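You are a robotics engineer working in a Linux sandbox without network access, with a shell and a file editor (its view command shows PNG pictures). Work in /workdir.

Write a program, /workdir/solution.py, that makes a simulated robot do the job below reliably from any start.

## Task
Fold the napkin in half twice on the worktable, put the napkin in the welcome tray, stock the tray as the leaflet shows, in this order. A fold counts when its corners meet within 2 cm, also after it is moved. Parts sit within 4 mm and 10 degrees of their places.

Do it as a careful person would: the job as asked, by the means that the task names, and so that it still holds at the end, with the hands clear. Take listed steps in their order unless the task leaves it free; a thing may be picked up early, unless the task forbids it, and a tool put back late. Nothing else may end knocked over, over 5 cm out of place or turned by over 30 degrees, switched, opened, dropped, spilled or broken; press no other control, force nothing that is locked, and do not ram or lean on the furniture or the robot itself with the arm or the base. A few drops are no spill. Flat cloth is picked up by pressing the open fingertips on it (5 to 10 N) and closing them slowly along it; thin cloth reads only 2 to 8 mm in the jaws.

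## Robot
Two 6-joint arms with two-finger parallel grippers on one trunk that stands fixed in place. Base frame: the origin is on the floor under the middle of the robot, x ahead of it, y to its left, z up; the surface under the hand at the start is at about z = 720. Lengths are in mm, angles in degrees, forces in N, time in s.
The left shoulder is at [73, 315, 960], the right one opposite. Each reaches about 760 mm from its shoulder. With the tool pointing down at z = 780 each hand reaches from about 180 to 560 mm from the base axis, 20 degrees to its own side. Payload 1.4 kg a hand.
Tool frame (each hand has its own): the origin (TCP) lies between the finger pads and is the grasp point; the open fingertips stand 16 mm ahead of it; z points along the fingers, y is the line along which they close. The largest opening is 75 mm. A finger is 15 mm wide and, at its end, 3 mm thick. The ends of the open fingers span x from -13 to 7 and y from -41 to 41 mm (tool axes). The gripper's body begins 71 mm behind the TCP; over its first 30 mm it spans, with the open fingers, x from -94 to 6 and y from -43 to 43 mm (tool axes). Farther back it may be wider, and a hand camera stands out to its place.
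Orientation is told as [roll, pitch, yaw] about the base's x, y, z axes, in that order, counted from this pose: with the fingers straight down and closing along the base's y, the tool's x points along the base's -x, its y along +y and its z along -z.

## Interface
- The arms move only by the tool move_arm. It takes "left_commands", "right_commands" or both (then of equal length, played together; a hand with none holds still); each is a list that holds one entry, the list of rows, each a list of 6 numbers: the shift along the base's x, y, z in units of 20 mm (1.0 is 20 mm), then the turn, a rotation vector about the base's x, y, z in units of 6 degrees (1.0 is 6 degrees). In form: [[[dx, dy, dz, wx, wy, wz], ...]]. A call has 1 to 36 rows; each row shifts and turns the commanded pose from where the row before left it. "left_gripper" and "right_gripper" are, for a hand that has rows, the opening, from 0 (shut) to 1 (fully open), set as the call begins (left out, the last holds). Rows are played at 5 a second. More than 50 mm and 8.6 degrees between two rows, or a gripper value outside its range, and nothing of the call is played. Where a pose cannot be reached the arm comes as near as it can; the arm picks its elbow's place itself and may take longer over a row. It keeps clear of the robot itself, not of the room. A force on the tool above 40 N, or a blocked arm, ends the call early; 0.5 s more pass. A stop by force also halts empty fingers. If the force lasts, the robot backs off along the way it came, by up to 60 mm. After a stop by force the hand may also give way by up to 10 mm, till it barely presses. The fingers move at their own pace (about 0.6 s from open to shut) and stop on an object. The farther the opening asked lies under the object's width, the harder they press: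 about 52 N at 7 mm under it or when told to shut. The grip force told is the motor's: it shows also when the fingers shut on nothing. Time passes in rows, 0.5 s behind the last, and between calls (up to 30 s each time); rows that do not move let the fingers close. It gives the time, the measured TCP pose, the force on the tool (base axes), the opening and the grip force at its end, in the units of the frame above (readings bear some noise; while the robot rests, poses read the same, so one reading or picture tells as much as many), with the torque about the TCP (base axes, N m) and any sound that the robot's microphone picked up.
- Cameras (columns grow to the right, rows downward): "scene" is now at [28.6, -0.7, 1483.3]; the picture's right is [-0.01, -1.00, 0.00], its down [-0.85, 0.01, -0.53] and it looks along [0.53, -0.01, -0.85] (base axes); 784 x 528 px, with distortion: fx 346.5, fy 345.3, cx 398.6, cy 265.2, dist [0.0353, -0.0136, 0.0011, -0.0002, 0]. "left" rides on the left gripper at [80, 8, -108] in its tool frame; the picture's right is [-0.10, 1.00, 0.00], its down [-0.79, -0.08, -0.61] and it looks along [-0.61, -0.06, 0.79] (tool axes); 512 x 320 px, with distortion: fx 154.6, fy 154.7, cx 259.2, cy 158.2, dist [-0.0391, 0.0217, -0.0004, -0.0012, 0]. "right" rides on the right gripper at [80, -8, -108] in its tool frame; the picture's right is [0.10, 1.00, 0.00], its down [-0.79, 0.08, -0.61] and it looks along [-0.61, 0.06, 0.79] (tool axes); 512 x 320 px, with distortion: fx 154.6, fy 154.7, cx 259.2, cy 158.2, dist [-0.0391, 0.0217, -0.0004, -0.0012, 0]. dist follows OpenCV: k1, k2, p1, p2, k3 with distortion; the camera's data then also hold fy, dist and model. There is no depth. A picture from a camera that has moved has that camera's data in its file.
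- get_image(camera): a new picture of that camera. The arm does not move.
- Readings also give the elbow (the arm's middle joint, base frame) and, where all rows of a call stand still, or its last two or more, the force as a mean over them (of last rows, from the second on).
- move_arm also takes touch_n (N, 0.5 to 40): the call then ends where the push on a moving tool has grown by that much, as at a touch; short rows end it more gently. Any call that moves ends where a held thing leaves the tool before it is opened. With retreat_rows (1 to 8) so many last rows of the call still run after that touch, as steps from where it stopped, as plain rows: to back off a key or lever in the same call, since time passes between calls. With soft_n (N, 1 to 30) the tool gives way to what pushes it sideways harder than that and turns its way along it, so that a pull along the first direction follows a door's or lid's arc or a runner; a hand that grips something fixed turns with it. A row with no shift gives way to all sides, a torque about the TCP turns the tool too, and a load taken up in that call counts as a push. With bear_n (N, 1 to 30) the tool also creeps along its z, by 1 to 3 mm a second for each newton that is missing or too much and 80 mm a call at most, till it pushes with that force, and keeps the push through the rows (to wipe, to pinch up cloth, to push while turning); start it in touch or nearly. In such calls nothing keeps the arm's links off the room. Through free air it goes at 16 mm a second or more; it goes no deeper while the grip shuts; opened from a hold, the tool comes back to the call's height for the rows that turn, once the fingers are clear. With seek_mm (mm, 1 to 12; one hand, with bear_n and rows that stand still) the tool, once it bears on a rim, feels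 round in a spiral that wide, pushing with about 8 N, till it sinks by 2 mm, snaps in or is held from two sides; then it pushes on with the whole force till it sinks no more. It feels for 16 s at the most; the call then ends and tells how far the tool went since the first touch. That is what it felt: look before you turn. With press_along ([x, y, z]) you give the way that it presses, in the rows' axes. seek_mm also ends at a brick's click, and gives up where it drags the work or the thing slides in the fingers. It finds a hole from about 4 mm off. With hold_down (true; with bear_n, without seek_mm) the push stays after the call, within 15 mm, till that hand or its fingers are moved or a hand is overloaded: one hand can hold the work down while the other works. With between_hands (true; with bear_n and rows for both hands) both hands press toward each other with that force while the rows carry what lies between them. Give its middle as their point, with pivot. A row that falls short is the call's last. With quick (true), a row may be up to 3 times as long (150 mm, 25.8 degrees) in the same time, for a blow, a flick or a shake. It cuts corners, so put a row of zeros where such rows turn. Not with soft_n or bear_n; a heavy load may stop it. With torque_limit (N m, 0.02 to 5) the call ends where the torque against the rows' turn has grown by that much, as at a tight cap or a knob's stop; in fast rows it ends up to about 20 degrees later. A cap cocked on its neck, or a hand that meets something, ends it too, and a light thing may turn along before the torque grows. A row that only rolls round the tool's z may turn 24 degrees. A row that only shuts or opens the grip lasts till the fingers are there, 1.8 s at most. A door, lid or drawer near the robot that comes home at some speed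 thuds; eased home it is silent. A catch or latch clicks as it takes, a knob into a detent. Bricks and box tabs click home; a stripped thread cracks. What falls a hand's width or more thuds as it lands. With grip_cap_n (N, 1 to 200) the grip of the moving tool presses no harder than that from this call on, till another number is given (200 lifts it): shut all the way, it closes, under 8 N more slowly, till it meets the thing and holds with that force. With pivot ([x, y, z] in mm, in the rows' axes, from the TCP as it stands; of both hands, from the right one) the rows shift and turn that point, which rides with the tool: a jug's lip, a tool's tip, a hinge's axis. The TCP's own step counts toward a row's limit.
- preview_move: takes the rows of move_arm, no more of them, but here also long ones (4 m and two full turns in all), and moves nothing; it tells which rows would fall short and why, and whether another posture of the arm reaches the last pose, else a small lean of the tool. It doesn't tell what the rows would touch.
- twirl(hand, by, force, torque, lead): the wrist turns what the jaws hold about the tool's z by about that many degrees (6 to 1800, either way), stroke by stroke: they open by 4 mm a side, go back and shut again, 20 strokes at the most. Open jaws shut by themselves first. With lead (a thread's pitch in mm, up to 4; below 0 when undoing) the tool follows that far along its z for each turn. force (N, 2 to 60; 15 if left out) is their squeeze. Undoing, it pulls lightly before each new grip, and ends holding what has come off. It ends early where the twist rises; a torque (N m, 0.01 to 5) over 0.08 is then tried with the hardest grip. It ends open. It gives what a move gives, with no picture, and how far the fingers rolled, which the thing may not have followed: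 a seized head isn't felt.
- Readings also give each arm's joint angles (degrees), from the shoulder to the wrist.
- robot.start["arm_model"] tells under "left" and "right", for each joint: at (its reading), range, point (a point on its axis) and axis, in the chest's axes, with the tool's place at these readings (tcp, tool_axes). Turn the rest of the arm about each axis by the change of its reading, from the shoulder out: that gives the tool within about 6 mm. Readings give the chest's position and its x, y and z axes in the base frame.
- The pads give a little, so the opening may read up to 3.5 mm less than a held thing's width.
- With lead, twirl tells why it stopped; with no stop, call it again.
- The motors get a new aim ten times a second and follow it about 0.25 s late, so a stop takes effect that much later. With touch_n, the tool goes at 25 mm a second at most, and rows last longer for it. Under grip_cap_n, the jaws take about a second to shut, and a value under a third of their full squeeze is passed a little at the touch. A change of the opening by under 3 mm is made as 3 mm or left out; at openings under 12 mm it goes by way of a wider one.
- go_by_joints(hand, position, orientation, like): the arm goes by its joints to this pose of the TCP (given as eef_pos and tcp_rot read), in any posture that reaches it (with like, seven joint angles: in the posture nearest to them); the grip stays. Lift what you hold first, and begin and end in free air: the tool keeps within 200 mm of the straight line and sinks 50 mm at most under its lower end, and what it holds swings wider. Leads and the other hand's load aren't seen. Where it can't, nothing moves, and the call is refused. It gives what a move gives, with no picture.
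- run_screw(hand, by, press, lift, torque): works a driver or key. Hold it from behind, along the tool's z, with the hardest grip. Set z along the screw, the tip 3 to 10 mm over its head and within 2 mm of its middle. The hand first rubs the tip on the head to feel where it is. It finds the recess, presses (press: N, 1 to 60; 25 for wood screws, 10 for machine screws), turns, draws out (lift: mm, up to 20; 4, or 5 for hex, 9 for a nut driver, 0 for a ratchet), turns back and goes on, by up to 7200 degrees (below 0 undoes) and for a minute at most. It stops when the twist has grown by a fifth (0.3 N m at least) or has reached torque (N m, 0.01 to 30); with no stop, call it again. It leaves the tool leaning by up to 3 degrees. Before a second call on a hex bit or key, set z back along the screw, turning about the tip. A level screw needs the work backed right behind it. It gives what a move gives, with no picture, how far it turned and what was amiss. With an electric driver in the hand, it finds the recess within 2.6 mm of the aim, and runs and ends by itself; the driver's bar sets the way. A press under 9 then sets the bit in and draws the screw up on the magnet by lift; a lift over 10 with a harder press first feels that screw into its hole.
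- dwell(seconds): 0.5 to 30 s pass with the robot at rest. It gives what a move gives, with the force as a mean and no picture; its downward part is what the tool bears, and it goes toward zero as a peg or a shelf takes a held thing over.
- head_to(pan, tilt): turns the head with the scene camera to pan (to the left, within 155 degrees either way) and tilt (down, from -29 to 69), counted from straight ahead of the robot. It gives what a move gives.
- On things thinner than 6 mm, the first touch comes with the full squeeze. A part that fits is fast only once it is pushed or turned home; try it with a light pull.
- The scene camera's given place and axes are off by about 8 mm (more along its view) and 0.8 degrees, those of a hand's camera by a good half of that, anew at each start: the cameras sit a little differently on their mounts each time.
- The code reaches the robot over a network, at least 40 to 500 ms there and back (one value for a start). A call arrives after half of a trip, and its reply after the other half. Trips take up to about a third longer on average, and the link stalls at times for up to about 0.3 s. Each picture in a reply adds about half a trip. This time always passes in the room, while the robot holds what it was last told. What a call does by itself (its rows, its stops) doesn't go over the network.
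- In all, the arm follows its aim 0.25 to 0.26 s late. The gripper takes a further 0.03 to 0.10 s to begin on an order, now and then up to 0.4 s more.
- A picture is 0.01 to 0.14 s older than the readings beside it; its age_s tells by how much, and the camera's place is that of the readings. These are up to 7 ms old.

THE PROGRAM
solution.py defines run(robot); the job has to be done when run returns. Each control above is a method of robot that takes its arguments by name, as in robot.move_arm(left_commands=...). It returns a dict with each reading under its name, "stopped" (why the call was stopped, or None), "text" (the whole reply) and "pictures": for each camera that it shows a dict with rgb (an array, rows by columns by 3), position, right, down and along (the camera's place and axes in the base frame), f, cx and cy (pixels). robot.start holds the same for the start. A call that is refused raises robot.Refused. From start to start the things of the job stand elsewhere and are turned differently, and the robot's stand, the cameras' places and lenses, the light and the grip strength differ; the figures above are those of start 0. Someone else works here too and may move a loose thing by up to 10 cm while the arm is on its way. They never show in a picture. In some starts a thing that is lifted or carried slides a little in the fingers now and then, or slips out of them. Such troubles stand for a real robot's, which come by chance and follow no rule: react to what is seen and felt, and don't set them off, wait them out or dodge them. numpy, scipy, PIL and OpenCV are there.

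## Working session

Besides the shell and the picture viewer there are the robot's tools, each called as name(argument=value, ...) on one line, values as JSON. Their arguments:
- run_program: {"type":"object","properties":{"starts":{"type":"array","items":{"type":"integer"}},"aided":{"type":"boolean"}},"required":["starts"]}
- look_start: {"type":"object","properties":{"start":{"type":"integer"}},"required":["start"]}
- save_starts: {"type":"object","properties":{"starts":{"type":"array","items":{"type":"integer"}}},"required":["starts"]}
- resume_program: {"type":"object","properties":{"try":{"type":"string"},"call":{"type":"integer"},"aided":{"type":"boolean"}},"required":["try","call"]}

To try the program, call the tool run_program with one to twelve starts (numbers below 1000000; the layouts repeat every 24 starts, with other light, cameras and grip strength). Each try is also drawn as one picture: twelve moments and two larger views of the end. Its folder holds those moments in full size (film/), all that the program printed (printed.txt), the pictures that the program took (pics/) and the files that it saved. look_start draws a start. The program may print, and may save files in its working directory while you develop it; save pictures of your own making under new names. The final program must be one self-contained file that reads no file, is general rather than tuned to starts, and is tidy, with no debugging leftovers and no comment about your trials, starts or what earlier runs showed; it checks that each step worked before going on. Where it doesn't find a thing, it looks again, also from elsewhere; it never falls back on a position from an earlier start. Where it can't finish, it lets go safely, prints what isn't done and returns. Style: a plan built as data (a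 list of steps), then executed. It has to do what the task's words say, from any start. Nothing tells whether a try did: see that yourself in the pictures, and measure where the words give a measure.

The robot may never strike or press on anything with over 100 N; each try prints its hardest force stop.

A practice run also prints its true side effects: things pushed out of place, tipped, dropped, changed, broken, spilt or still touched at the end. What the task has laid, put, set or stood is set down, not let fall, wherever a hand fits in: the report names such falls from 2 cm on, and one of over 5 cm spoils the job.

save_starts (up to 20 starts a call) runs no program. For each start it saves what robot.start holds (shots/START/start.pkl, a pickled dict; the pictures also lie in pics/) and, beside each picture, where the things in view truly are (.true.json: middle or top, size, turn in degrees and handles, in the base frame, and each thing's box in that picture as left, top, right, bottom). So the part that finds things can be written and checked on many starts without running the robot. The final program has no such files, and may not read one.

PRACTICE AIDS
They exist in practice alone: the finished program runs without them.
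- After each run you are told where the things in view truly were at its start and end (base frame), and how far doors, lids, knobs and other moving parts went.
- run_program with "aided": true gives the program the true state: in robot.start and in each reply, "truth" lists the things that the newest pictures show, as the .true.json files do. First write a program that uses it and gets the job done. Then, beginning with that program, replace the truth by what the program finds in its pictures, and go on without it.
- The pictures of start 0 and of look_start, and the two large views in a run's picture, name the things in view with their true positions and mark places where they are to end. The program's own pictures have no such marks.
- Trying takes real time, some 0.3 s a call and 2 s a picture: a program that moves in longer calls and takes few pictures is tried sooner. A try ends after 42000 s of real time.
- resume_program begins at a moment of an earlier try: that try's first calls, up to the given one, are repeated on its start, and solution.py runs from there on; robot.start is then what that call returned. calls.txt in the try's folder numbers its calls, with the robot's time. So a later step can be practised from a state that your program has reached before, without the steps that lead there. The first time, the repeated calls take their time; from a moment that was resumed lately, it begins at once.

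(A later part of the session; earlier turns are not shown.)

```bash
cd /workdir/dev; cat src/g_cloth.py; sed -n 1,240p src/m_napkin.py
```

```text
# ---------------------------------------------------------------- seeing the napkin

NAPKIN = 288.0
CHECK = 27.0


@dataclass
class Bend:
    """A convex bend of an outline: its point, the ways along the outline from it, and its angle."""
    point: np.ndarray
    ahead: np.ndarray
    behind: np.ndarray
    angle: float
    index: int

    @property
    def inward(self):
        return heading(bearing(self.ahead) + self.angle / 2)

    @property
    def hold(self):
        """Where to pinch it, and the hand's yaw."""
        inset = np.clip(19 / np.tan(np.radians(self.angle / 2)), 15, 38)
        return self.point + inset * self.inward, bearing(self.inward)


@dataclass
class Cloth:
    """The napkin's outline on the table, counter-clockwise, a point every two millimetres.

    `weave` holds, for each point, four times the direction of the checks beside it as a complex number.
    """
    outline: np.ndarray
    weave: np.ndarray
    mask: np.ndarray
    points: np.ndarray = None
    redness: np.ndarray = None

    def phase(self, point, across):
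        """How far a point lies beyond the middle of the nearest red stripe, counted along `across`."""
        d = self.points - point
        weights = np.exp(-(d @ across / 20) ** 2 / 2 - (d @ np.cross(Z, across) / 25) ** 2 / 2)
        return -np.angle((weights * self.redness) @ np.exp(2j * np.pi * (d @ across) / CHECK)) * CHECK / (2 * np.pi)

    def on_border(self, points, across):
        """The points moved along `across` onto the nearest border between a red and a white stripe."""
        phases = np.array([self.phase(point, across) for point in points])
        border = np.sign(np.sin(2 * np.pi * phases / CHECK).sum()) * CHECK / 4
        return [point + wrap(border - phase, CHECK) * across for point, phase in zip(points, phases)]

    @property
    def area(self):
        return cv2.contourArea(self.outline[:, :2].astype(np.float32))

    @property
    def middle(self):
        m = cv2.moments(self.outline[:, :2].astype(np.float32))
        return np.array([m['m10'] / m['m00'], m['m01'] / m['m00'], TABLE_Z])

    def corners(self):
        """The corners of the four straight sides that fit the outline best: near right, far right, far left, near left."""
        box = cv2.boxPoints(cv2.minAreaRect(self.outline[:, :2].astype(np.float32))).astype(float)
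        box = np.c_[box, np.full(4, TABLE_Z)]
        box = box[np.argsort([bearing(p - box.mean(0)) for p in box])]
        sides, tangents = [], np.roll(self.outline, -2, axis=0) - np.roll(self.outline, 2, axis=0)
        for a, b in zip(box, np.roll(box, -1, axis=0)):
            u = unit(b - a)
            n = np.cross(Z, u)
            s, d = (self.outline - a) @ u, (self.outline - a) @ n
            near = (np.abs(s / norm(b - a) - 0.5) < 0.42) & (d < 0.4 * np.abs((box - a) @ n).max()) & (tangents @ u > 6.5)
            slope, offset = np.polyfit(s[near], d[near], 1) if near.sum() > 5 else (0, 0)
            sides.append((a + offset * n, u + slope * n))
        return np.array([p + u * np.linalg.lstsq(np.c_[u, -v], q - p, rcond=None)[0][0]
                         for (p, u), (q, v) in zip(sides[-1:] + sides[:-1], sides)])

    def sides(self):
        """The lengths of the right, far, left and near side."""
        corners = self.corners()
        return np.linalg.norm(np.roll(corners, -1, axis=0) - corners, axis=1)

    def bluntness(self):
        """How far the outline stays from each corner."""
        return np.linalg.norm(self.corners()[:, None] - self.outline, axis=-1).min(1)

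    def bends(self):
        n = 14
        ahead, behind = (np.roll(self.outline, k, axis=0) - self.outline for k in (-n, n))
        angles = np.degrees(np.arctan2(np.cross(ahead, behind)[:, 2], (ahead * behind).sum(1))) % 360
        bends = []
        for i in np.flatnonzero((angles == ndimage.minimum_filter1d(angles, 2 * n + 1, mode='wrap')) & (angles < 165)):
            sides = [self.outline.take(i + way * np.arange(4, 24), axis=0, mode='wrap') for way in (1, -1)]
            u, v = (unit(side[10:].mean(0) - side[:10].mean(0)) for side in sides)
            along = np.linalg.lstsq(np.c_[u, -v], sides[1].mean(0) - sides[0].mean(0), rcond=None)[0][0]
            tip = sides[0].mean(0) + along * u - self.outline[i]
            bends.append(Bend(self.outline[i] + unit(tip) * min(norm(tip), 6), u, v, (bearing(v) - bearing(u)) % 360, i))
        return [bend for bend in bends if bend.angle < 165]

    def alignment(self, indices, way):
        """How well the checks beside these points of the outline follow a direction, from -1 to 1."""
        return (self.weave.take(indices, mode='wrap') * np.exp(-4j * np.radians(bearing(way)))).real.mean()

    def squareness(self, bend):
        """How much a bend looks like one of the napkin's own corners, from 0 to 1."""
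        steps = np.arange(4, 24)
        aligned = min(self.alignment(bend.index + steps, bend.ahead), self.alignment(bend.index - steps, bend.behind))
        return np.clip(aligned / 0.6, 0, 1) * np.clip((35 - abs(bend.angle - 88)) / 20, 0, 1)

    def hems(self):
        """Stretches of the outline between two bends as (merit, start, end). Long, straight ones along the checks are best."""
        found = []
        for a, b in itertools.permutations(self.bends(), 2):
            chord = b.point - a.point
            part = np.arange(a.index, a.index + (b.index - a.index) % len(self.outline)) % len(self.outline)
            if 110 < norm(chord) < 1.25 * NAPKIN and 2 * len(part) < 1.5 * norm(chord):
                off = np.abs((self.outline[part] - a.point) @ np.cross(Z, unit(chord)))
                merit = norm(chord) * (0.3 + 0.7 * self.alignment(part, chord)) - 2.5 * off.mean()
                merit += sum(50 * self.squareness(bend) - 0.4 * max(bend.angle - 100, 0) for bend in (a, b))
                found.append((merit - 3 * max(norm(chord) - NAPKIN - 14, 0), a, b))
        return sorted(found, key=lambda hem: -hem[0])

    def far_sides(self):
        """For a heap: pairs of bends, far enough apart for two hands, as (merit, right, left). The farthest are best."""
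        return [(2 * (a.point[0] + b.point[0]), a, b) for a, b in itertools.permutations(self.bends(), 2)
                if b.point[1] - a.point[1] > 105]


def find_cloth(view, table, ignored, height=TABLE_Z + 3):
    """The largest patch of red and white checks on the table, outside the `ignored` cells."""
    points = table.points + (height - TABLE_Z) * Z
    uv = view.project(points)
    L = logs(sample(view.rgb.astype(np.float32), uv))
    red, yellow = blur(L[..., 0] - L[..., 1], 0.5), blur(L[..., 1] - L[..., 2], 0.6)
    wood = table.known & view.shows(uv)
    paler = np.median(yellow[wood]) - yellow
    pale = (paler > 0.165) & (L.max(-1) > 3.7) & view.shows(uv) & ~ignored
    checks = shrink(pale & (red > np.median(red[wood]) + 0.3), 1)
    count, labels, stats, _ = cv2.connectedComponentsWithStats(shrink(grow(pale & grow(checks, 15), 1), 2).astype(np.uint8))
    if count < 2 or stats[1:, 4].max() * CELL ** 2 < 6000:
        raise Trouble('the napkin is not seen')
    core = ndimage.binary_fill_holes(grow(labels == 1 + stats[1:, 4].argmax(), 2) & pale)
    around = grow(core, 12) & ~grow(core, 6) & wood
    white = shrink(core, 1) & (red < local_mean(red, shrink(core, 1), 6))
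    level = local_mean(yellow, around, 8)
    share = (level - yellow) / np.maximum(level - local_mean(yellow, white, 6), 0.1)
    mask = ndimage.binary_fill_holes(shrink(core, 2) | grow(core, 5) & (share > 0.5) & ~ignored)
    mask = grow(shrink(mask, 1), 1)
    fine = cv2.resize(blur(mask, 0.8), None, fx=2, fy=2) > 0.5
    contour = max(cv2.findContours(fine.astype(np.uint8), cv2.RETR_EXTERNAL, cv2.CHAIN_APPROX_NONE)[0], key=len)[:, 0]
    line = table.low + (contour[:, ::-1] - 0.5) * CELL / 2
    line = ndimage.gaussian_filter1d(line, 1.5, axis=0, mode='wrap')
    if cv2.contourArea(line.astype(np.float32), True) < 0:
        line = line[::-1]
    marks = np.r_[0, np.cumsum(np.linalg.norm(np.diff(line, axis=0), axis=1))]
    line = resampled(line, marks, np.arange(0, marks[-1], 2))
    cells = tuple(np.clip((line - table.low) / CELL, 0, np.array(mask.shape) - 1).astype(int).T)
    inner = shrink(mask, 1)
    pattern = (red - local_mean(red, inner, 5)) * inner
    ways, power = np.arange(0, 180, 15), []
    for way in ways:
        phase = points @ heading(way) * 2 * np.pi / CHECK
        power.append(blur(blur(pattern * np.cos(phase), 6) ** 2 + blur(pattern * np.sin(phase), 6) ** 2, 4)[cells])
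    weave = np.exp(4j * np.radians(ways)) @ power / (np.sum(power, axis=0) + 1e-9)
    weave /= np.abs(weave) + 0.15
    return Cloth(np.c_[line, np.full(len(line), TABLE_Z)], weave, mask, table.points[inner], pattern[inner])
# ---------------------------------------------------------------- handling the napkin

HALF = NAPKIN / 2
RIDGE_INSET = 17.0
P = dict(op1=44, f1=8, cap=8, low=14, roll1=20, roll2=20, ahead2=210, fs=10, reach=95, insf=16, insc=14, opf=72, opc=44, ff=20, fc=10, out=0.6)


@dataclass
class Pinch:
    """Where the fingertips meet the cloth, and the hand's yaw, opening and lean there."""
    point: np.ndarray
    yaw: float
    opening: float = 50.0
    lean: float = 0.0
    cost: float = 0.0
    press: float = 8.0
    squeeze: float = 60.0

    @property
    def pose(self):
        return by_nib(self.point, tool(self.yaw, self.lean))


@dataclass
class Lay:
    """A planned lift of the napkin through the stops of `rise`, and its way down through the points of `slope`.

    A stop gives, for each hand, the point of its nib and its orientation. `across` points from the right hand to the left.
    """
    pinches: dict
    rise: list
    across: np.ndarray
    widest: float
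    slope: list
    rolls: tuple = (0,) * 12

    def stop(self, middle, span, roll=0.0):
        return {arm: (middle + arm.side * span / 2 * self.across, turn(np.radians(roll) * Y) @ R) for arm, (_, R) in self.rise[-1].items()}

    def descent(self, span):
        return [self.stop(point, span, roll) for point, roll in zip(self.slope, self.rolls)]


class ClothWork(Worker):
    """Pinching, hanging and laying cloth."""

    grips = ()
    failures = ()

    def see_cloth(self):
        self.park()
        view = self.overview()
        self.table.add(view, self.covered)
        self.free = ~hidden(1e6 * Z, self.table, self.things()) & ~self.covered
        return find_cloth(view, self.table, grow(hidden(view.p, self.table, self.things()), 1))

    def is_free(self, middle, way, long, wide, spare=4):
        d = (self.table.points[::3, ::3] - middle) @ np.array([way, np.cross(Z, way)]).T
        inside = (np.abs(d) < [long / 2, wide / 2]).all(-1)
        return (inside & ~self.free[::3, ::3]).sum() < spare

    def pinch_options(self, arm, wish, spread, leans):
        """Pinches like the wished one that an arm can make with both fingertips on the table, each with the arm's shape."""
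        options, out = [], bearing(wish.point - arm.chain.base)
        for change, flip in itertools.product(range(-spread, spread + 1, 10), (0, 180)):
            yaw, last = out + wrap(wish.yaw + change + flip - out), None
            for lean in sorted(leans, key=abs) if abs(yaw - out) < (90 if spread > 20 else 130) else []:
                if spread > 20 and last is not None and lean < last + 15:
                    continue
                cost = (change / (5 + spread / 4)) ** 2 + (lean / 35) ** 2 + (lean / 36) ** 6 + (abs(yaw - out) / 100) ** 4
                pinch = replace(wish, yaw=yaw, lean=lean, cost=cost)
                q = arm.joints(shifted(pinch.pose, -8 * Z), margin=9)
                if q is not None and clearance(arm.shape(q, wish.opening), self.solids()) > 5 and self.can_rise(arm, pinch.pose):
                    last = lean
                    options.append((pinch, arm.shape(q, wish.opening)))
        return options

    def can_rise(self, arm, pose):
        try:
            return all(self.leaned(arm, nib_of(pose) + by * Z, pose[1], 7.0) for by in (70, 170))
        except Trouble:
            return False

    def choose_pinches(self, wishes, spread, leans=range(-25, 41, 5)):
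        """The best pinches like the wished ones that the hands can make together."""
        if sum(arm.side * wish.point[1] for arm, wish in wishes.items()) < -40 and len(wishes) > 1:
            return None
        options = [self.pinch_options(arm, wish, spread, leans) for arm, wish in wishes.items()]
        best, least = None, np.inf
        for choice in sorted(itertools.product(*options), key=lambda c: sum(pinch.cost for pinch, _ in c)):
            pinches, shapes = zip(*choice)
            cost = sum(pinch.cost for pinch in pinches)
            if cost > least:
                break
            gap = gap_between(*shapes) if len(shapes) > 1 else np.inf
            cost += 0.2 * max(ARM_GAP + 12 - gap, 0)
            if gap > ARM_GAP and cost < least:
                best, least = dict(zip(wishes, pinches)), cost
        return best

    def holding(self, stop, margins=(11.0,)):
        """Poses for a stop, leaned as reach and room need it."""
        for margin, gap, least in itertools.product(margins, (ARM_GAP + 10, ARM_GAP), (-30, 10, 20, 30, 40)):
            try:
                poses = {arm: self.leaned(arm, point, R, margin, least, margin, 4.0) for arm, (point, R) in stop.items()}
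            except Trouble:
                continue
            if self.gap(poses, 5) > gap - 11 + margin:
                return poses
        raise Trouble('the hands cannot hold the napkin there')

    def carry(self, stops, **options):
        poses = [self.holding(stop, (11.0, 7.0, 3.0)) for stop in stops]
        self.body.move({arm: [p[arm] for p in poses] for arm in stops[0]}, **options)

    def approach(self, pinches):
        """Brings open fingertips to just above the cloth. Returns the poses in which they will touch it."""
        self.travel({arm: self.raised(arm, pinch.pose, 70) for arm, pinch in pinches.items()},
                    {arm: pinch.opening for arm, pinch in pinches.items()})
        for arm in pinches:
            self.look(arm)
        poses = {arm: self.leaned(arm, pinch.point, pinch.pose[1], 6.0) for arm, pinch in pinches.items()}
        hover = {arm: shifted(pose, 12 * Z) for arm, pose in poses.items()}
        self.body.move({arm: [pose] for arm, pose in hover.items()}, pace=18)
        self.body.settle(hover, within=1.2, rounds=3, degrees=1.0)
        return poses

    def pinch(self, pinches, lift=25.0):
        """Presses open fingertips on the cloth, shuts them and lifts. A light press takes the upper layer, a firm one all."""
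        poses, like = self.approach(pinches), next(iter(pinches.values()))
        self.body.move({arm: [shifted(pose, -2 * Z)] for arm, pose in poses.items()}, pace=8, rest=3, push={arm: -pinch.press * (Z + P['out'] * flat(poses[arm][1][:, 2])) for arm, pinch in pinches.items()}, pressing=True)
        HOOK('pressed', poses)
        for _ in range(2):
            if not self.body.grip({arm: 0 for arm in poses}, rows=int(4 + max(arm.opening for arm in poses) / 6), grip_cap_n=like.squeeze)['stopped']:
                break
        HOOK('shut')
        self.body.move({arm: [self.raised(arm, pose, lift)] for arm, pose in poses.items()}, pace=15)
        HOOK('lifted')
        self.check_held(poses)

    @staticmethod
    def holds_cloth(arm):
        return 0.3 < arm.opening < 24 and arm.squeeze > 1

    def check_held(self, arms):
        if not all(map(self.holds_cloth, arms)):
            raise Trouble('the napkin is not in the fingers')

    def let_go(self, arms, opening=30):
        if arms:
            self.grips = [nib_of(arm.pose) for arm in arms]
            self.body.grip({arm: max(opening, arm.opening) for arm in arms}, rows=3)
            self.body.move({arm: [self.raised(arm, arm.pose, 35), self.raised(arm, shifted(arm.pose, 20 * arm.side * Y), 70)]
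                            for arm in arms}, pace=20, rest=0)

    def stretch(self, lay):
        """Moves the hands apart till the cloth between them is taut. Returns how far apart they are."""
        def span():
            return (nib_of(self.left.pose) - nib_of(self.right.pose)) @ lay.across

        top = np.mean([point for point, _ in lay.rise[-1].values()], axis=0)
        while span() < lay.widest - 6:
            before, step = span(), min(lay.widest / 8, lay.widest - span())
            self.carry([lay.stop(top, before + step)], pace=10, pressing=True)
            self.check_held(self.arms)
            if span() < before + 0.5 * step:
                break
        return span()

    def plan_lay(self, pinches, slope, across, widest=0.0, follow=None, rolls=(0,) * 12):
        """How to lift the napkin and draw it down a slope, with the hands abreast along `across`.

        The hands turn by the share `follow` of the cloth's turn; without it they turn as suits their reach.
        """
        middle = np.mean([pinch.point for pinch in pinches.values()], axis=0)
        top = at_height((middle + slope[0]) / 2, slope[0][2])
        line = sum(arm.side * (pinch.point - middle) for arm, pinch in pinches.items())
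        spin = wrap(bearing(across) - bearing(line)) if widest else 0.0
        span = widest and np.clip(0.95 * norm(line), min(160, widest - 8), widest - 8)
        for share in (follow,) if follow else (1.0, 0.6, 0.2):
            rise = [{} for _ in range(4)]
            for arm, pinch in pinches.items():
                yaw, lean = pinch.yaw + share * spin, pinch.lean
                if not follow:
                    yaw, lean = -arm.side * share * np.clip(-arm.side * (pinch.yaw + spin), -35, 110), 0
                for stop, t, up in zip(rise, (0.1, 0.4, 0.7, 1), (0.45, 0.75, 0.9, 1)):
                    aside = arm.side * (norm(line) + t * (span - norm(line))) / 2 * heading(bearing(line) + t * spin)
                    stop[arm] = (middle + (top - middle) * [t, t, up] + aside,
                                 tool(pinch.yaw + t * (yaw - pinch.yaw), pinch.lean + t * (lean - pinch.lean)))
            lay = Lay(pinches, rise, heading(bearing(line) + spin), widest, slope, rolls)
            try:
                for stop in [stop for apart in {span, widest} for stop in lay.descent(apart)[::-1] + [lay.stop(top, apart)]] + rise:
                    self.holding(stop)
                for a, b in itertools.pairwise(lay.descent(span)):
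                    self.holding({arm: blend(a[arm], b[arm], 0.5) for arm in a}, (7.0,))
                return lay
            except Trouble:
                continue
        return None

    def lay(self, lay):
        """Takes hold of the napkin, hangs it and lays it down again."""
        HOOK('plan', lay.pinches)
        arms = list(lay.pinches)
        try:
            self.pinch(lay.pinches)
            self.carry(lay.rise, pace=28)
            self.check_held(arms)
            span = self.stretch(lay) - lay.widest / 80 if lay.widest else 0
            self.carry(lay.descent(span)[:1], pace=22, rest=3, loaded=True)
            self.check_held(arms)
            HOOK('hang')
            self.carry(lay.descent(span)[1:], pace=18, loaded=True)
            HOOK('down')
            self.failures = ()
        except Trouble:
            self.failures += (lay.pinches,)
            self.sink([arm for arm in arms if self.holds_cloth(arm)])
            raise
        finally:
            self.let_go([arm for arm in arms if arm.opening < 20 or nib_of(arm.pose)[2] < TABLE_Z + 40])

    def sink(self, arms):
        """Takes hands that still hold cloth down to the middle of the free table, if they can get there."""
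        try:
            if arms and max(nib_of(arm.pose)[2] for arm in arms) > TABLE_Z + 45:
                place, middle = self.free_places()[0], np.mean([nib_of(arm.pose) for arm in arms], axis=0)
                self.carry([{arm: (at_height(place + nib_of(arm.pose) - middle, z), arm.pose[1]) for arm in arms}
                            for z in (middle[2], TABLE_Z + 20)], pace=25, loaded=True)
        except Trouble:
            pass

    def free_places(self):
        """Middles of free patches of table for the open napkin, the roomiest and handiest first."""
        wish, found = np.array([self.table.low[0] + 168, 0, TABLE_Z]), []
        taken = np.pad(~self.free, 1, constant_values=True).astype(np.float32)
        for spare in (120, 100, 80, 60, 40, 20, 0, -20, -40):
            cells = ((NAPKIN + np.array([spare, min(spare, 30)])) / CELL).astype(int)
            blocked = cv2.boxFilter(taken, -1, tuple(cells), normalize=False, borderType=cv2.BORDER_REPLICATE)[1:-1, 1:-1]
            places = self.table.points[blocked < 25]
```

```bash
cd /workdir/dev; sed -n 240,481p src/m_napkin.py; cat p_lab7.py
```

```text
            places = self.table.points[blocked < 25]
            if len(places):
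                cost = np.linalg.norm((places - wish) * [3, 1, 1], axis=1) - spare - min(spare, 40)
                found.append((cost.min(), places[cost.argmin()]))
        if not found:
            raise Trouble('there is no room for the napkin on the table')
        return [place for _, place in sorted(found, key=lambda f: f[0])]


class NapkinWork(ClothWork):
    """Spreading and folding the napkin."""

    def long_slope(self, end, way, length):
        """A slope that starts as far back as there is room."""
        room = end[0] - max(self.table.low[0] - 45, 185) if way[0] > 0 else self.table.low[0] + 345 - end[0]
        start = end - way * min(room / abs(way[0]), 1.4 * length)
        return [start + (length + 60) * Z, start + (length + 15) * Z, (start + end) / 2 + (length / 2 + 10) * Z, end + 5 * Z]

    def was_held(self, bend):
        return any(norm(flat(bend.point - grip)) < 80 for grip in self.grips)

    def two_hand_spreads(self, cloth):
        """Lays that take the napkin by the ends of a hem and draw it out with that hem in front."""
        choices = []
        for merit, start, end in cloth.hems()[:8] if cloth.area > 0.3 * NAPKIN ** 2 else cloth.far_sides():
            if min(start.hold[0][0], end.hold[0][0]) > self.table.low[0] + 15:
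                merit -= 250 * (self.was_held(start) and self.was_held(end))
                for side, bends in ((1, (end, start)), (-1, (start, end))):
                    spin = abs(wrap(90 * side - bearing(end.point - start.point)))
                    if spin < 125:
                        choices.append((merit - np.interp(cloth.area / NAPKIN ** 2, [0.5, 0.8], [0.2, 1.2]) * spin - 10 * side, side, bends))
        for _, side, bends in sorted(choices, key=lambda choice: -choice[0])[:14]:
            wishes = {arm: Pinch(*bend.hold) for arm, bend in zip(self.arms, bends)}
            pinches = self.is_new(wishes) and self.choose_pinches(wishes, 80)
            for place in self.free_places()[:3] if pinches else []:
                end = place + side * (HALF - 8) * X
                if side > 0 and self.dips()[0] > 0:
                    yield self.plan_lay(pinches, self.over_edge(end, NAPKIN - 14, 130), Y, NAPKIN - 8)
                yield self.plan_lay(pinches, self.long_slope(end, side * X, NAPKIN - 14), Y, NAPKIN - 8)

    def is_new(self, wishes):
        """Whether these pinches differ from those that have failed since the napkin last moved."""
        return not any(failed.keys() == wishes.keys() and all(norm(failed[arm].point - wish.point) < 12 for arm, wish in wishes.items())
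                       for failed in self.failures)

    def one_hand_spreads(self, cloth):
        """Lays that take the napkin by a sharp tip and draw it out along the diagonal."""
        bends = [bend for bend in cloth.bends() if bend.hold[0][0] > self.table.low[0] + 15]
        for bend in sorted(bends, key=lambda bend: bend.angle - 60 * cloth.squareness(bend) + 80 * self.was_held(bend))[:4]:
            for arm in sorted(self.arms, key=lambda arm: -arm.side * bend.point[1]):
                wishes = {arm: Pinch(*bend.hold)}
                pinches = self.is_new(wishes) and self.choose_pinches(wishes, 80)
                way = heading(45 * arm.side)
                for place in self.free_places()[:3] if pinches else []:
                    yield self.plan_lay(pinches, self.long_slope(place + 160 * way, way, 1.15 * NAPKIN), Y)

    def spread_once(self, cloth, one_hand=False):
        """Takes some of the folds out of the napkin by hanging it."""
        two, one = self.two_hand_spreads(cloth), self.one_hand_spreads(cloth)
        self.lay(first(itertools.chain(one, two) if one_hand else itertools.chain(two, one), 'the napkin offers no place to take it by'))

    def in_order(self, cloth):
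        """The napkin's corners, counter-clockwise, with the side that was last held between the second and the third."""
        corners = cloth.corners()
        k = np.linalg.norm((corners + np.roll(corners, -1, axis=0)) / 2 - np.mean(self.grips, axis=0), axis=1).argmin()
        return np.roll(corners, 1 - k, axis=0)

    def lies_open(self, cloth):
        a, b, c, d = self.in_order(cloth)
        return (cloth.area > 0.9 * NAPKIN ** 2 and abs(norm(a - d) - NAPKIN) < 10 and min(norm(b - a), norm(c - d)) > NAPKIN - 22
                and abs(unit(b - a + c - d)[0]) > 0.85)

    def over_edge(self, end, hanging, dip):
        """The way for hanging cloth down in front of the table and then over the edge, which strokes it flat."""
        near = self.table.low[0]
        x = max(near - 55, 204)
        return [np.array([x, end[1], TABLE_Z + z]) for x, z in
                ((x, hanging + 45), (x, hanging - dip), (near + 25, 0.6 * (hanging - dip)), (end[0] - 40, 16), (end[0], 6))]

    def dips(self):
        """How far hanging cloth may be let down in front of the table."""
        return (60, -15) if self.table.low[0] > 245 else (-15,)

    def abreast(self, wishes, leans):
        return self.choose_pinches(dict(zip(self.arms, sorted(wishes, key=lambda wish: -wish.point[1]))), 0, leans)

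    def lanes(self, wide, long):
        """Middles of free lanes from the table's near edge: roomy ones near the robot's middle first."""
        x, found = self.table.low[0] + long / 2 + 8, []
        for spare, y in itertools.product((60, 30, 10, -10), sorted(range(-220, 221, 5), key=abs)):
            if all(abs(y - other) >= 20 for other in found) and self.is_free(np.array([x, y, TABLE_Z]), X, long, wide + spare):
                found.append(y)
        return found

    def folds(self, pinches, wide, ahead, roll):
        """Lays that take cloth by its middle line, so that its halves hang side by side."""
        for dip, y, far in itertools.product(self.dips(), self.lanes(wide, ahead), (ahead, 175)) if pinches else ():
            way = self.over_edge(np.array([self.table.low[0] + far, y, TABLE_Z]), HALF - 10, dip)
            widest = norm(pinches[self.left].point - pinches[self.right].point) + 10
            for rolls in ((0, 0, 0, roll, roll), (30, 35, 30, roll, roll), (30, 35, 30, 20, 20)):
                yield self.plan_lay(pinches, way, Y, widest, 1.0, rolls)

    def swivels(self, middle, closed):
        """Ways for both hands to turn the strip under their fingertips, so that one end points at the robot."""
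        choices = []
        for angle, way, x, y in itertools.product((60, 75, 90), (1, -1), range(165, 211, 15), range(-140, 141, 20)):
            place, spin = np.array([self.table.low[0] + x, y, TABLE_Z]), wrap(way * angle - bearing(closed))
            choices.append((norm(place - middle) + 3 * (90 - angle) + 0.5 * abs(spin) + 0.5 * abs(y) + x, place, spin, way))
        for spare, (_, place, spin, way) in itertools.product((12, -10, -30), sorted(choices, key=lambda choice: choice[0])):
            stops = [(middle + t * (place - middle), bearing(closed) + t * spin) for t in np.linspace(0, 1, 7)]
            stops[-1] = place, stops[-1][1] + 5 * np.sign(spin)
            if all(self.is_free(point, heading(yaw), HALF + spare, NAPKIN + spare) for point, yaw in stops[:1:-1]):
                across = HALF / 2 * heading(bearing(closed) + spin)
                if self.abreast(self.across_strip(place + across, place - across), range(20, 46, 5)):
                    yield self.presses(stops)

    def presses(self, stops):
        """The hands' ways for moving the strip through stops of its middle and its heading."""
        ways = {}
        for arm in self.arms:
            points = [point + arm.side * (P['reach'] + 0.5 * k) * heading(yaw + 90) for k, (point, yaw) in enumerate(stops)]
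            start = bearing(points[3] - arm.chain.base) - stops[3][1]
            for lean in (0, 10, 20, 30, 40):
                way = [Pinch(point, start + yaw, 20, lean) for point, (_, yaw) in zip(points, stops)]
                if all(self.can_press(arm, pinch) for pinch in way[::-1]):
                    ways[arm] = way
                    break
            else:
                return None
        apart = all(self.gap({arm: way[k].pose for arm, way in ways.items()}, 20) > ARM_GAP for k in range(len(stops)))
        return ways if apart else None

    def can_press(self, arm, pinch):
        q = arm.joints(shifted(pinch.pose, -8 * Z), margin=9)
        return q is not None and clearance(arm.shape(q, pinch.opening), self.solids()) > 5

    def swivel(self, cloth):
        a, b, c, d = self.in_order(cloth)
        ways = first(self.swivels(cloth.middle, np.cross(unit(c - b + d - a), Z)), 'there is no room to turn the napkin')
        HOOK('plan', {arm: way[0] for arm, way in ways.items()})
        poses = self.approach({arm: way[0] for arm, way in ways.items()})
        self.body.move({arm: [pose] for arm, pose in poses.items()}, pace=8, rest=3, push={arm: -P['fs'] * Z for arm in ways}, pressing=True)
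        self.body.move({arm: [pinch.pose for pinch in way[1:]] for arm, way in ways.items()}, pace=14, bear=-P['fs'] * Z)
        self.let_go(self.arms, 20)
        way = ways[self.left]
        self.grips = [np.mean(self.grips, axis=0) + turn(np.radians(way[-1].yaw - way[0].yaw) * Z) @ ((b + c) / 2 - cloth.middle)]

    def fold_once(self, cloth):
        a, b, c, d = self.in_order(cloth)
        ends = cloth.on_border([a + HALF * unit(b - a), d + HALF * unit(c - d)], unit(b - a + c - d))
        HOOK('ends', ends)
        along = unit(ends[1] - ends[0])
        wishes = [Pinch(end + RIDGE_INSET * way, bearing(along), P['op1'], press=P['f1']) for end, way in zip(ends, (along, -along))]
        lays = (self.folds(self.abreast(wishes, range(least, 41, 5)), NAPKIN, 235, P['roll1']) for least in (10, 20, -25))
        self.lay(first(itertools.chain.from_iterable(lays), 'there is no room to fold the napkin'))

    @staticmethod
    def across_strip(closed, free):
        """Pinches that raise both layers of the strip between a point of its closed edge and one of its hems."""
        across = unit(free - closed)
        return [Pinch(closed + P['insc'] * across, bearing(across), P['opc'], press=P['fc']),
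                Pinch(free - P['insf'] * across, bearing(across), P['opf'], press=P['ff'])]

    def fold_again(self, cloth):
        a, b, c, d = self.in_order(cloth)
        closed, free = cloth.on_border([(b + c) / 2, (a + d) / 2], unit(c - b + d - a))
        HOOK('note', ('snap', [round(norm(p - q), 1) for p, q in zip((closed, free), [(b + c) / 2, (a + d) / 2])]))
        pinches = self.abreast(self.across_strip(closed, free), range(20, 46, 5))
        self.lay(first(self.folds(pinches, HALF, P['ahead2'], P['roll2']), 'there is no room to fold the napkin again'))

    def unfold_strip(self, cloth):
        """Takes the upper layer by its hem and draws the napkin out again."""
        a, b, c, d = self.in_order(cloth)
        inward = unit(b - a + c - d)
        for ends in sorted([(a, d), (d, a)], key=lambda ends: -ends[0][1]):
            along = unit(ends[1] - ends[0])
            side = np.sign(np.cross(along, inward)[2]) * -1
            pinches = self.choose_pinches({arm: Pinch(end + 24 * way + 28 * inward, bearing(along), 36)
                                           for arm, end, way in zip(self.arms, ends, (along, -along))}, 20)
            for place in self.free_places()[:3] if pinches else []:
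                yield self.plan_lay(pinches, self.long_slope(place + side * (HALF - 8) * X, side * X, NAPKIN - 14), Y, NAPKIN - 8)

    def unfold_by(self, point):
        """Takes the upper layer at a point and hangs the napkin from there."""
        for arm in sorted(self.arms, key=lambda arm: -arm.side * point[1]):
            pinches = self.choose_pinches({arm: Pinch(point, 0, 34)}, 80)
            way = heading(45 * arm.side)
            for place in self.free_places()[:3] if pinches else []:
                yield self.plan_lay(pinches, self.long_slope(place + 160 * way, way, 1.2 * NAPKIN), Y)

    def drag_way(self, pinch, middle, tray, way):
        """The stops that draw the folded napkin over the rim, so that it enters the tray along `way`."""
        start, end = pinch.point, tray.bed + 52 * way
        knee = tray.bed - min(190, 0.6 * norm(flat(tray.bed - start))) * way
        t = np.linspace(0, 1, 60)[:, None]
        curve = (1 - t) ** 3 * start + 3 * t * (1 - t) * knee + t ** 3 * end
        marks = np.r_[0, np.cumsum(np.linalg.norm(np.diff(curve, axis=0), axis=1))]
        stops, behind, yaw = [], middle, pinch.yaw
        for last, point in itertools.pairwise(resampled(curve, marks, np.linspace(0, marks[-1], int(marks[-1] / 30) + 2))):
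            yaw += wrap(bearing(point - behind) - bearing(last - behind))
            behind = point - unit(flat(point - behind)) * 1.3 * norm(start - middle)
            near = Solid(tray.centre, tray.axes, np.r_[TRAY_HALF, 50]).distance(point)
            stops.append((at_height(point, np.interp(near, [25, 90], [RIM_Z + 14, TABLE_Z + P['low']])), yaw))
        return stops + [(at_height(end + 6 * way, BED_Z + 8), yaw)]

    def put_in_tray(self, cloth, tray):
        """Takes the folded napkin by the middle of its last fold and draws it into the tray."""
        arm, (a, b, c, d) = self.right, self.in_order(cloth)
        along = unit(c - b)
        inward = np.cross(Z, along)
        wish = Pinch((b + c) / 2 + 8 * inward, bearing(along), 48, press=12, squeeze=P['cap'])
        choices = []
        for (pinch, _), k in itertools.product(self.pinch_options(arm, wish, 10, range(0, 41, 5)), range(4)):
            way = heading(tray.yaw + 90 * k)
            veer = abs(wrap(bearing(way) - bearing(tray.bed - pinch.point)))
            if veer < 75:
                choices.append((pinch.cost + (veer / 40) ** 2 + (wrap(bearing(way) - bearing(-inward)) / 70) ** 2, pinch, way))
        for _, pinch, way in sorted(choices, key=lambda choice: choice[0]):
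            stops = self.drag_way(pinch, cloth.middle, tray, way)
            for follow, roll in itertools.product((1.0, 0.7), (20, 0)):
                plan = [{arm: (point, turn(np.radians(roll) * max(0, (i + 4 - len(stops)) / 3) * np.cross(Z, way))
                               @ tool(pinch.yaw + follow * (yaw - pinch.yaw), pinch.lean * max(1 - i / 4, 0)))}
                        for i, (point, yaw) in enumerate(stops)]
                try:
                    for stop in plan:
                        self.holding(stop, (7.0,))
                except Trouble:
                    continue
                HOOK('plan', {arm: pinch})
                HOOK('note', ('drag', round(bearing(way)), follow, roll, round(stops[-1][1] - pinch.yaw)))
                try:
                    self.pinch({arm: pinch}, P['low'])
                    self.carry(plan[:len(plan) // 3], pace=14, loaded=True)
                    HOOK('hang')
                    self.carry(plan[len(plan) // 3:], pace=14, loaded=True)
                    HOOK('down')
                finally:
                    self.let_go([arm], 26)
                return
        raise Trouble('the tray is out of reach')

HOOK=lambda *a: None
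import sys; sys.path.insert(0,'/workdir/dev')
from hs import *
from p_lab4 import look_at,closeups,from_tray
import random
def hk(w):
    def hook(tag,a=None):
        if tag=='plan':
            STATE['P']=a; STATE['pics'][-1].update(poses=[p.pose for p in a.values()],P=dict(P),pinches=list(a.values())); log('PLAN',w.stage,0,0,[(p.point.round(),round(p.yaw),p.lean,p.opening) for p in a.values()]); return
        if tag=='note': log('NOTE',a); return
        if tag=='ends': STATE['pics'][-1]['ends']=a; return
        if tag in('pressed','shut','lifted') and w.stage: log('  ',tag,*[f'{x.name[0]} open {x.opening} sq {x.squeeze} off {nib_of(x.pose)-p.point} F {x.force}' for x,p in STATE['P'].items()])
        if tag=='hang' and w.stage in(1,2): w.overview(); STATE['pics'][-1].update(tag='hang',stage=w.stage); log(tag.upper(),w.stage,gaps(),OC()[:,2]-720)
    sol.HOOK=hook
def late(): return time.time()-STATE['t0']>LIMIT
def ready(w,c):
    a,b,cc,d=w.in_order(c)
    return c.area>.9*NAPKIN**2 and abs(norm(a-d)-NAPKIN)<12 and min(norm(b-a),norm(cc-d))>NAPKIN-24 and abs(unit(b-a+cc-d)[0])>.85 and c.bluntness().max()<20
def attempt(w,f,*a):
    try: f(*a); return True
    except Trouble as e: log('TROUBLE',e,[x.opening for x in w.arms],[l.split('in ')[-1] for l in traceback.format_exc().split('\n') if 'File' in l][-4:])
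def pat(w,c,F):
    oc=OC(); top=oc[oc[:,2].argmax()]; p=at_height(top+8*unit(flat(c.middle-top)),720)
    for A in sorted(w.arms,key=lambda a:-a.side*p[1]):
        Q=w.choose_pinches({A:Pinch(p,bearing(p-A.chain.base),8)},80)
        if Q: break
    else: raise Trouble('no pat')
    Q[A].point[2]=735
    poses=w.approach(Q); pose=shifted(poses[A],-12*Z)
    w.body.move({A:[pose]},pace=6,rest=3,push={A:-F*Z},pressing=True); w.body.call('dwell',seconds=3); log('PAT',F,nib_of(A.pose)-p,A.force)
    w.body.move({A:[shifted(pose,50*Z)]},pace=12)
def cycle(w,rng):
    log('CYCLE'); best=0; stale=0; skip=False; w.stage=0
    while not late():
        c=look_at(w,'spread'); dump()
        if len(w.grips)==2 and ready(w,c) and not skip:
            save(w,f'flat{STATE["n"]}'); w.stage=1; ok=attempt(w,w.fold_once,c); w.stage=0
            if ok: break
            skip=True; continue
        skip=False; stale=0 if c.area>best+2500 or c.area>.7*NAPKIN**2 else stale+1; best=max(best,c.area); one=stale==3
        if one: best=0
        attempt(w,w.spread_once,c,one)
        if STATE['n']>900: return True
    else: return True
    c=look_at(w,'fold1'); g=sorted(gaps())
    if g[1]>22:
        if late(): return True
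        attempt(w,lambda:w.lay(first(w.unfold_strip(c),'no unfold'))); return
    if not attempt(w,w.swivel,c): return
    c=look_at(w,'swivel'); save(w,f'half{STATE["n"]}'); w.stage=2
    if not attempt(w,w.fold_again,c): return
    c=look_at(w,'fold2'); save(w,f'quarter{STATE["n"]}'); closeups(w,'packet'); w.park()
    if max(gaps())<34 and OC()[:,2].max()>720+13:
        G=w.grips; attempt(w,pat,w,c,rng.choice([10,20])); w.grips=G; c=look_at(w,'pat')
    if max(gaps())<24:
        w.stage=3; attempt(w,w.put_in_tray,c,ttray()); w.park(); w.overview(); STATE['pics'][-1].update(stage=3,what='tray')
        log('SEE tray',gaps(),((OC()-ttray().bed)@ttray().axes).round().tolist()); w.stage=0; closeups(w,'intray')
        if time.time()-STATE['t0']<LIMIT-900: attempt(w,from_tray,w)
        else: return True
    elif time.time()-STATE['t0']<LIMIT-700:
        w.stage=0; m=OC().mean(0); attempt(w,lambda:w.lay(first(w.unfold_by(at_height(m+42*unit(flat(c.middle-m)),723)),'no unfold')))
    else: return True
LIMIT=2300
@guarded
def run(robot):
    w=aided(NapkinWork,robot); hk(w); n=startno(); rng=random.Random(n)
    P.update([dict(opf=72),dict(opf=60)][n//24%2])
    while not late() and not cycle(w,rng): dump()
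```

```bash
cd /workdir/dev; cat pv.py t95.py t96.py t99.py | head -150
```

```text
"""truth poses of parts and overlays"""
from vw import *
KN={'schnapps flask':FLASK,'cranberry jam jar':CRANBERRY,'apricot jam jar':APRICOT,'little honey jar':HONEY,'pewter cup':CUP,'souvenir cow bell':BELL,'wooden heart':HEART}
RUNS=[192,193,195,196,197,202,206,207,208,210,214,215]
def tposes(t):
    k=KN[t['name']]; c=np.array(t['centre'],float); out=[]
    for s in ((1,-1) if t['tilt']>45 else (1,)):
        R=turn(np.radians(t['yaw'])*Z)@turn(np.radians(s*t['tilt'])*X); out.append((c-R[:,2]*k.height/2,R))
    return out
def table_of(P):
    p=[p for p in P if p['tag']=='scene' and p.get('about')=='survey'][0]
    M=TableMap(np.array([t for t in p['truth'] if t['name']=='worktable'][0]['top'][:2])); t=tr(p,'welcome tray')
    d=(M.points-t['centre'])@turn(np.radians(t['yaw'])*Z); M.add(p['view'],(abs(d[...,0])<122)&(abs(d[...,1])<186)); return M,p
def over(v,kind,pose,size=200,span=None,label='',more=()):
    c=pose[0]+pose[1][:,2]*getattr(kind,'height',0)/2; u=v.project(c); span=span or int(v.K[0,0]*max(85,kind.height*1.2)/((c-v.p)@v.R[:,2])); span+=span%2==0
    im=cv2.resize(cv2.getRectSubPix(v.rgb,(span,span),(float(u[0]),float(u[1]))),(size,size),interpolation=cv2.INTER_CUBIC)
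    for ps,col in [(pose,(0,255,255))]+[(m,(0,0,255)) for m in more]:
        E=kind.edges((v.p-ps[0])@ps[1])
        for q in (v.project(ps[0]+E[:,0]@ps[1].T)-u)*size/span+(size-1)/2:
            if 0<=q[0]<size-1 and 0<=q[1]<size-1: im[int(q[1]+.5),int(q[0]+.5)]=col
    cv2.putText(im,label,(2,11),0,.4,(0,60,0),1); return im
import json
_ALL={}
def layout(n):
    """union of the true things of a layout over all saved pictures"""
    n%=24
    if n not in _ALL:
        out=[]
        for f in sorted(glob.glob('/workdir/shots/*/pics/000_*.true.json')):
            if int(f.split('/')[3])%24!=n: continue
            T=json.load(open(f)); T=T if isinstance(T,list) else T['things']
            for t in T:
                if not any(o['name']==t['name'] and o.get('centre')==t.get('centre') for o in out): out.append(t)
        _ALL[n]=out
    return _ALL[n]
def tl(n,name):
    T=[t for t in layout(n) if t['name']==name and 'centre' in t]; return T[0] if T else None
def pic(f):
    j=json.load(open(f[:-4]+'.json')); j['rgb']=cv2.imread(f)[...,::-1].copy(); return j
def fixv(v):
    c=np.array([430,-20,720.]); return v.placed(c+(v.p-c)*1.0115,v.R)
def load40(r):
    P=load(f'040_start{r}')
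    for p in P:
        if 'pose' in p: p['pose']=(p['pose'][0]+fixv(p['view']).p-p['view'].p,p['pose'][1])
        p['view']=fixv(p['view'])
    return P
from pv import *
import time
from multiprocessing import Pool
np.set_printoptions(precision=1,suppress=True)
KINDS=[FLASK,CRANBERRY,APRICOT,HONEY,HEART,BELL,CUP,CUP]
def one(h):
    r=h['n']; v=h['view']; M=TableMap(h['mid']); M.add(v,np.zeros_like(M.known)); t0=time.time()
    lf,f=Leaflet.find(Votes(v,M),M,range(-122,-57,8)); t=tl(r,'pantry board'); B=Board(np.array(t['centre']),t['yaw']); t=tl(r,'welcome tray'); T=Tray(np.array(t['centre']),t['yaw'])
    ig=silhouette(v,[T.box(-114,114,-178,178,748)]); sheet_=silhouette(v,[replace(lf.solids()[0],half=np.array([210,148,1.]),centre=lf.at(*lf.KEY))])
    c=find_cloth(v,M,sample(sheet_.astype('f4'),v.project(M.points))>0); m=np.zeros(ig.shape,np.uint8); cv2.fillPoly(m,[np.round(v.project(c.outline)).astype(np.int32)],1)
    V=Votes(v,M,22,ig|grow(silhouette(v,lf.solids()),1)|grow(m,2),grow(silhouette(v,B.solids()),1)); F=find_parts(V,M,B.floor,KINDS); out=[]
    for p in F:
        TT=[t for t in layout(r) if KN.get(t['name']) is p.kind]; t=min(TT,key=lambda t:norm(t['centre']-p.middle))
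        a=min(np.degrees(np.arccos(clamp(q[1][:,2]@p.pose[1][:,2]))) for q in tposes(t))
        yw=wrap(bearing(p.pose[1][:,0])-t['yaw'],180) if p.kind.slab and t['tilt']<45 else 0
        out.append(dict(n=r,kind=p.kind.name,e=p.middle-t['centre'],a=a,yw=yw,tilt=t['tilt'],ly=p.lying,score=p.score,fit=p.fit,pose=p.pose,sign=np.argmax([q[1][:,2]@p.pose[1][:,2] for q in tposes(t)]),time=time.time()-t0,im=over(v,p.kind,p.pose,150,51,f"{r} {p.kind.name[:5]} {p.score:.0f}",tposes(t)[:1])))
    return out
if __name__=='__main__':
    H=pickle.load(open('heads.pkl','rb'))
    with Pool(2) as P: O=sum(P.map(one,H),[])
    bad=[o for o in O if norm(o['e'])>9 or o['a']>25]
    print(len(O),len(bad),O[0]['time'])
    for o in bad[:30]: print(o['n'],o['n']%24,o['kind'],o['e'],round(o['a']),o['tilt'],o['ly'],round(o["score"]),round(o["fit"],2))
    for k in {o['kind'] for o in O}:
      for ly in (0,1):
        G=[o for o in O if o['kind']==k and o['ly']==ly and not any(o is b for b in bad)]
        if G: print(k,ly,len(G),np.mean([o['e'] for o in G],0),np.std([o['e'] for o in G],0),np.percentile([o['a'] for o in G],[50,100]),np.percentile([abs(o['yw']) for o in G],[50,100]),np.percentile([o['score'] for o in G],[0,50]),'sign',np.mean([o['sign'] for o in G]).round(2))
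    if bad: sheet([o['im'] for o in bad[:40]],10)
from pv import *
import time
from multiprocessing import Pool
np.set_printoptions(precision=1,suppress=True)
def one(r):
  P=load40(r); M,S=table_of(P); out=[]; np.random.seed(r)
  arm=Arm('left',pickle.load(open(f'/workdir/shots/{r%24}/start.pkl','rb'))); t=tl(r,'pantry board'); B=Board(np.array(t['centre']),t['yaw'])
  for p in P:
    a=p.get('about')
    if a not in KN: continue
    T=[t for t in p['truth'] if t['name']==a and 'centre' in t]
    t=min(T,key=lambda t:norm(np.array(t['centre'])-p['pose'][0])); k=KN[a]; v=p['view']; t0=time.time()
    arm.camera=v.placed(p['pose'][1].T@(v.p-p['pose'][0]),p['pose'][1].T@v.R); hand=arm.own_pixels()
    V=Votes(v,M,45,hand,grow(silhouette(v,B.solids()),2)); c=np.array(t['centre'])*1.
    q=close_sighting(V,k,c+np.r_[np.random.uniform(-12,12,2),0],B.floor,hand)
    ang=min(np.degrees(np.arccos(clamp(x[1][:,2]@q.pose[1][:,2]))) for x in tposes(t)); yw=wrap(bearing(q.pose[1][:,0])-t['yaw'],180) if k.slab and t['tilt']<45 else 0
    no=close_sighting(V,k,c+70*heading(np.random.uniform(0,360)),B.floor,hand)
    out.append(dict(r=r,kind=k.name,ly=t['tilt']>45,e=q.middle-c,a=ang,yw=yw,fit=q.fit,score=q.score,no=no.score*no.fit,time=time.time()-t0,v=v,pose=q.pose,hand=hand,im=over(v,k,q.pose,126,label=f"{r} {q.fit:.2f} {q.score:.0f}")))
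  return out
if __name__=='__main__':
    with Pool(2) as P: O=sum(P.map(one,RUNS),[])
    pickle.dump(O,open('fits2.pkl','wb'))
    bad=[o for o in O if norm(o['e'])>6.5 or o['a']>8]; print(len(bad),O[0]['time'])
    for o in bad: print(o['r'],o['kind'],o['ly'],o['e'],round(o['a']),round(o['fit'],2))
    for k in sorted({o['kind'] for o in O}):
      for ly in (0,1):
        G=[o for o in O if o['kind']==k and o['ly']==ly and not any(o is b for b in bad)]
        if G: print(k,ly,len(G),np.mean([o['e'] for o in G],0),np.std([o['e'] for o in G],0),'ang',np.percentile([o['a'] for o in G],[50,100]),'yaw',np.percentile([abs(o['yw']) for o in G],[50,100]),'fit',np.percentile([100*o['fit'] for o in G],[0,50]),'sc',np.percentile([o['score']*o['fit'] for o in G],[0,50]).round(),'no',round(max(o['no'] for o in G)))
    O.sort(key=lambda o:o['kind']); sheet([o['im'] for o in O],12)
from pv import *
import sol
np.set_printoptions(precision=2,suppress=True)
V=[]
for r in RUNS:
    arm=Arm('right',pickle.load(open(f'/workdir/shots/{r%24}/start.pkl','rb')))
    for p in load40(r):
        if p.get('about')!='tray': continue
        t=tr(p,'welcome tray'); v=p['view']; arm.camera=v.placed(p['pose'][1].T@(v.p-p['pose'][0]),p['pose'][1].T@v.R); hand=arm.own_pixels()
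        ps=Tray(np.array(t['centre']),t['yaw']).pose; ps=(ps[0]+738*Z,ps[1]); E=Tray.edges((v.p-flat(ps[0]))@ps[1]); E[:,0,2]-=738
        q,f=fit_edges(v,E,ps,np.array([6,6,3,1,1,3]),reaches=(6,5,4,3,2,1.5,1.5),hidden_by=hand)
        V.append([v,q,hand,f]); print(r,round(f,2),(q[0]-ps[0]).round(1),np.degrees(turn_of(q[1]@ps[1].T)).round(1),end=' | ')
V=[x for x in V if x[3]>.6]; print(len(V))
# params: 8x(x,y,r), y0,y1, depth_pocket, depth_outer
def geo(a,eye):
    out=[]
    for i in range(8):
        w=circle(POCKETS[i][2],3.); c=flat(a[3*i:3*i+2]); r=a[3*i+2]; t=np.cross(Z,w); P=c+r*w
        out.append(np.stack([P,t,-w,0*w+[0,i,0]],1)); out.append(np.stack([P-a[26]*Z,t,-w,0*w+[1,i,0]],1))
    for (p0,p1,n) in (((-114,a[24]),(114,a[24]),38),((114,a[24]),(114,a[25]),22),((114,a[25]),(-114,a[25]),38),((-114,a[25]),(-114,a[24]),22)):
        p0,p1=flat(p0),flat(p1); t=unit(p1-p0); P=p0+(np.arange(n)+.5)[:,None]/n*(p1-p0); o=np.ones((n,1))
        out.append(np.stack([P,o*t,o*np.cross(t,Z),o*[0,8,0]],1))
    return np.vstack(out)
a=np.r_[np.ravel(POCKETS),44,178,12.]
for it in range(4):
    obs=[]
    for v,q,hand,f in V:
        eye=(v.p-q[0])@q[1]; G=geo(a,eye); d=eye-G[:,0]; face=(d*G[:,2]).sum(1)/np.linalg.norm(d,axis=1); foot=G[:,3,0]==1
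        up=G[:,0]+d*(-G[:,0,2]/d[:,2])[:,None]; idx=G[:,3,1].astype(int).clip(0,7); C=a[:24].reshape(8,3)[idx]
        use=np.where(foot,(face>.2)&(np.linalg.norm(up[:,:2]-C[:,:2],axis=1)<C[:,2]-2.5),face<0.)
        P=q[0]+G[:,0]@q[1].T; uv=v.project(P); al=v.project(P+G[:,1]@q[1].T)-uv; L=np.linalg.norm(al,axis=1); n=al[:,::-1]*[1,-1]/L[:,None]
        s=np.arange(-2.5,2.6,.1); col=sample(blur(v.rgb,.6),uv[:,None]+s[:,None]*n[:,None]); sl=np.gradient(col,.1,axis=1); sl=np.linalg.norm(sl-.6*sl.mean(-1,keepdims=True),axis=-1)
        sl=ndimage.gaussian_filter1d(sl,4,axis=1)/np.sqrt(col.mean((1,2))+20)[:,None]; k=sl.argmax(1)
        use&=v.shows(uv,4)&(sample(hand.astype('f4'),uv)<.5)&(k>3)&(k<len(s)-4)&(sl.max(1)>.25)&(L>.5)
        obs.append((use,(uv+s[k][:,None]*n)[use],n[use]))
    def res(x):
        G=geo(x[:27],None)[:,0]; return np.concatenate([((v.project(p+G[use]@R.T)-uv)*n).sum(1) for j,((v,q,_,_),(use,uv,n)) in enumerate(zip(V,obs)) for p,R in [nudged(q,x[27+6*j:33+6*j]*[1,1,1,.01,.01,.01])]]+[x[27:]/10])
    S=least_squares(res,np.r_[a,np.zeros(6*len(V))],loss='soft_l1',f_scale=.3,max_nfev=6); a=S.x[:27]
    for j,x in enumerate(V): x[1]=nudged(x[1],S.x[27+6*j:33+6*j]*[1,1,1,.01,.01,.01])
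print(a[:24].reshape(8,3).T,a[24:],np.median(abs(S.fun)),'z',np.percentile([x[1][0][2] for x in V],[16,50,84]))
```

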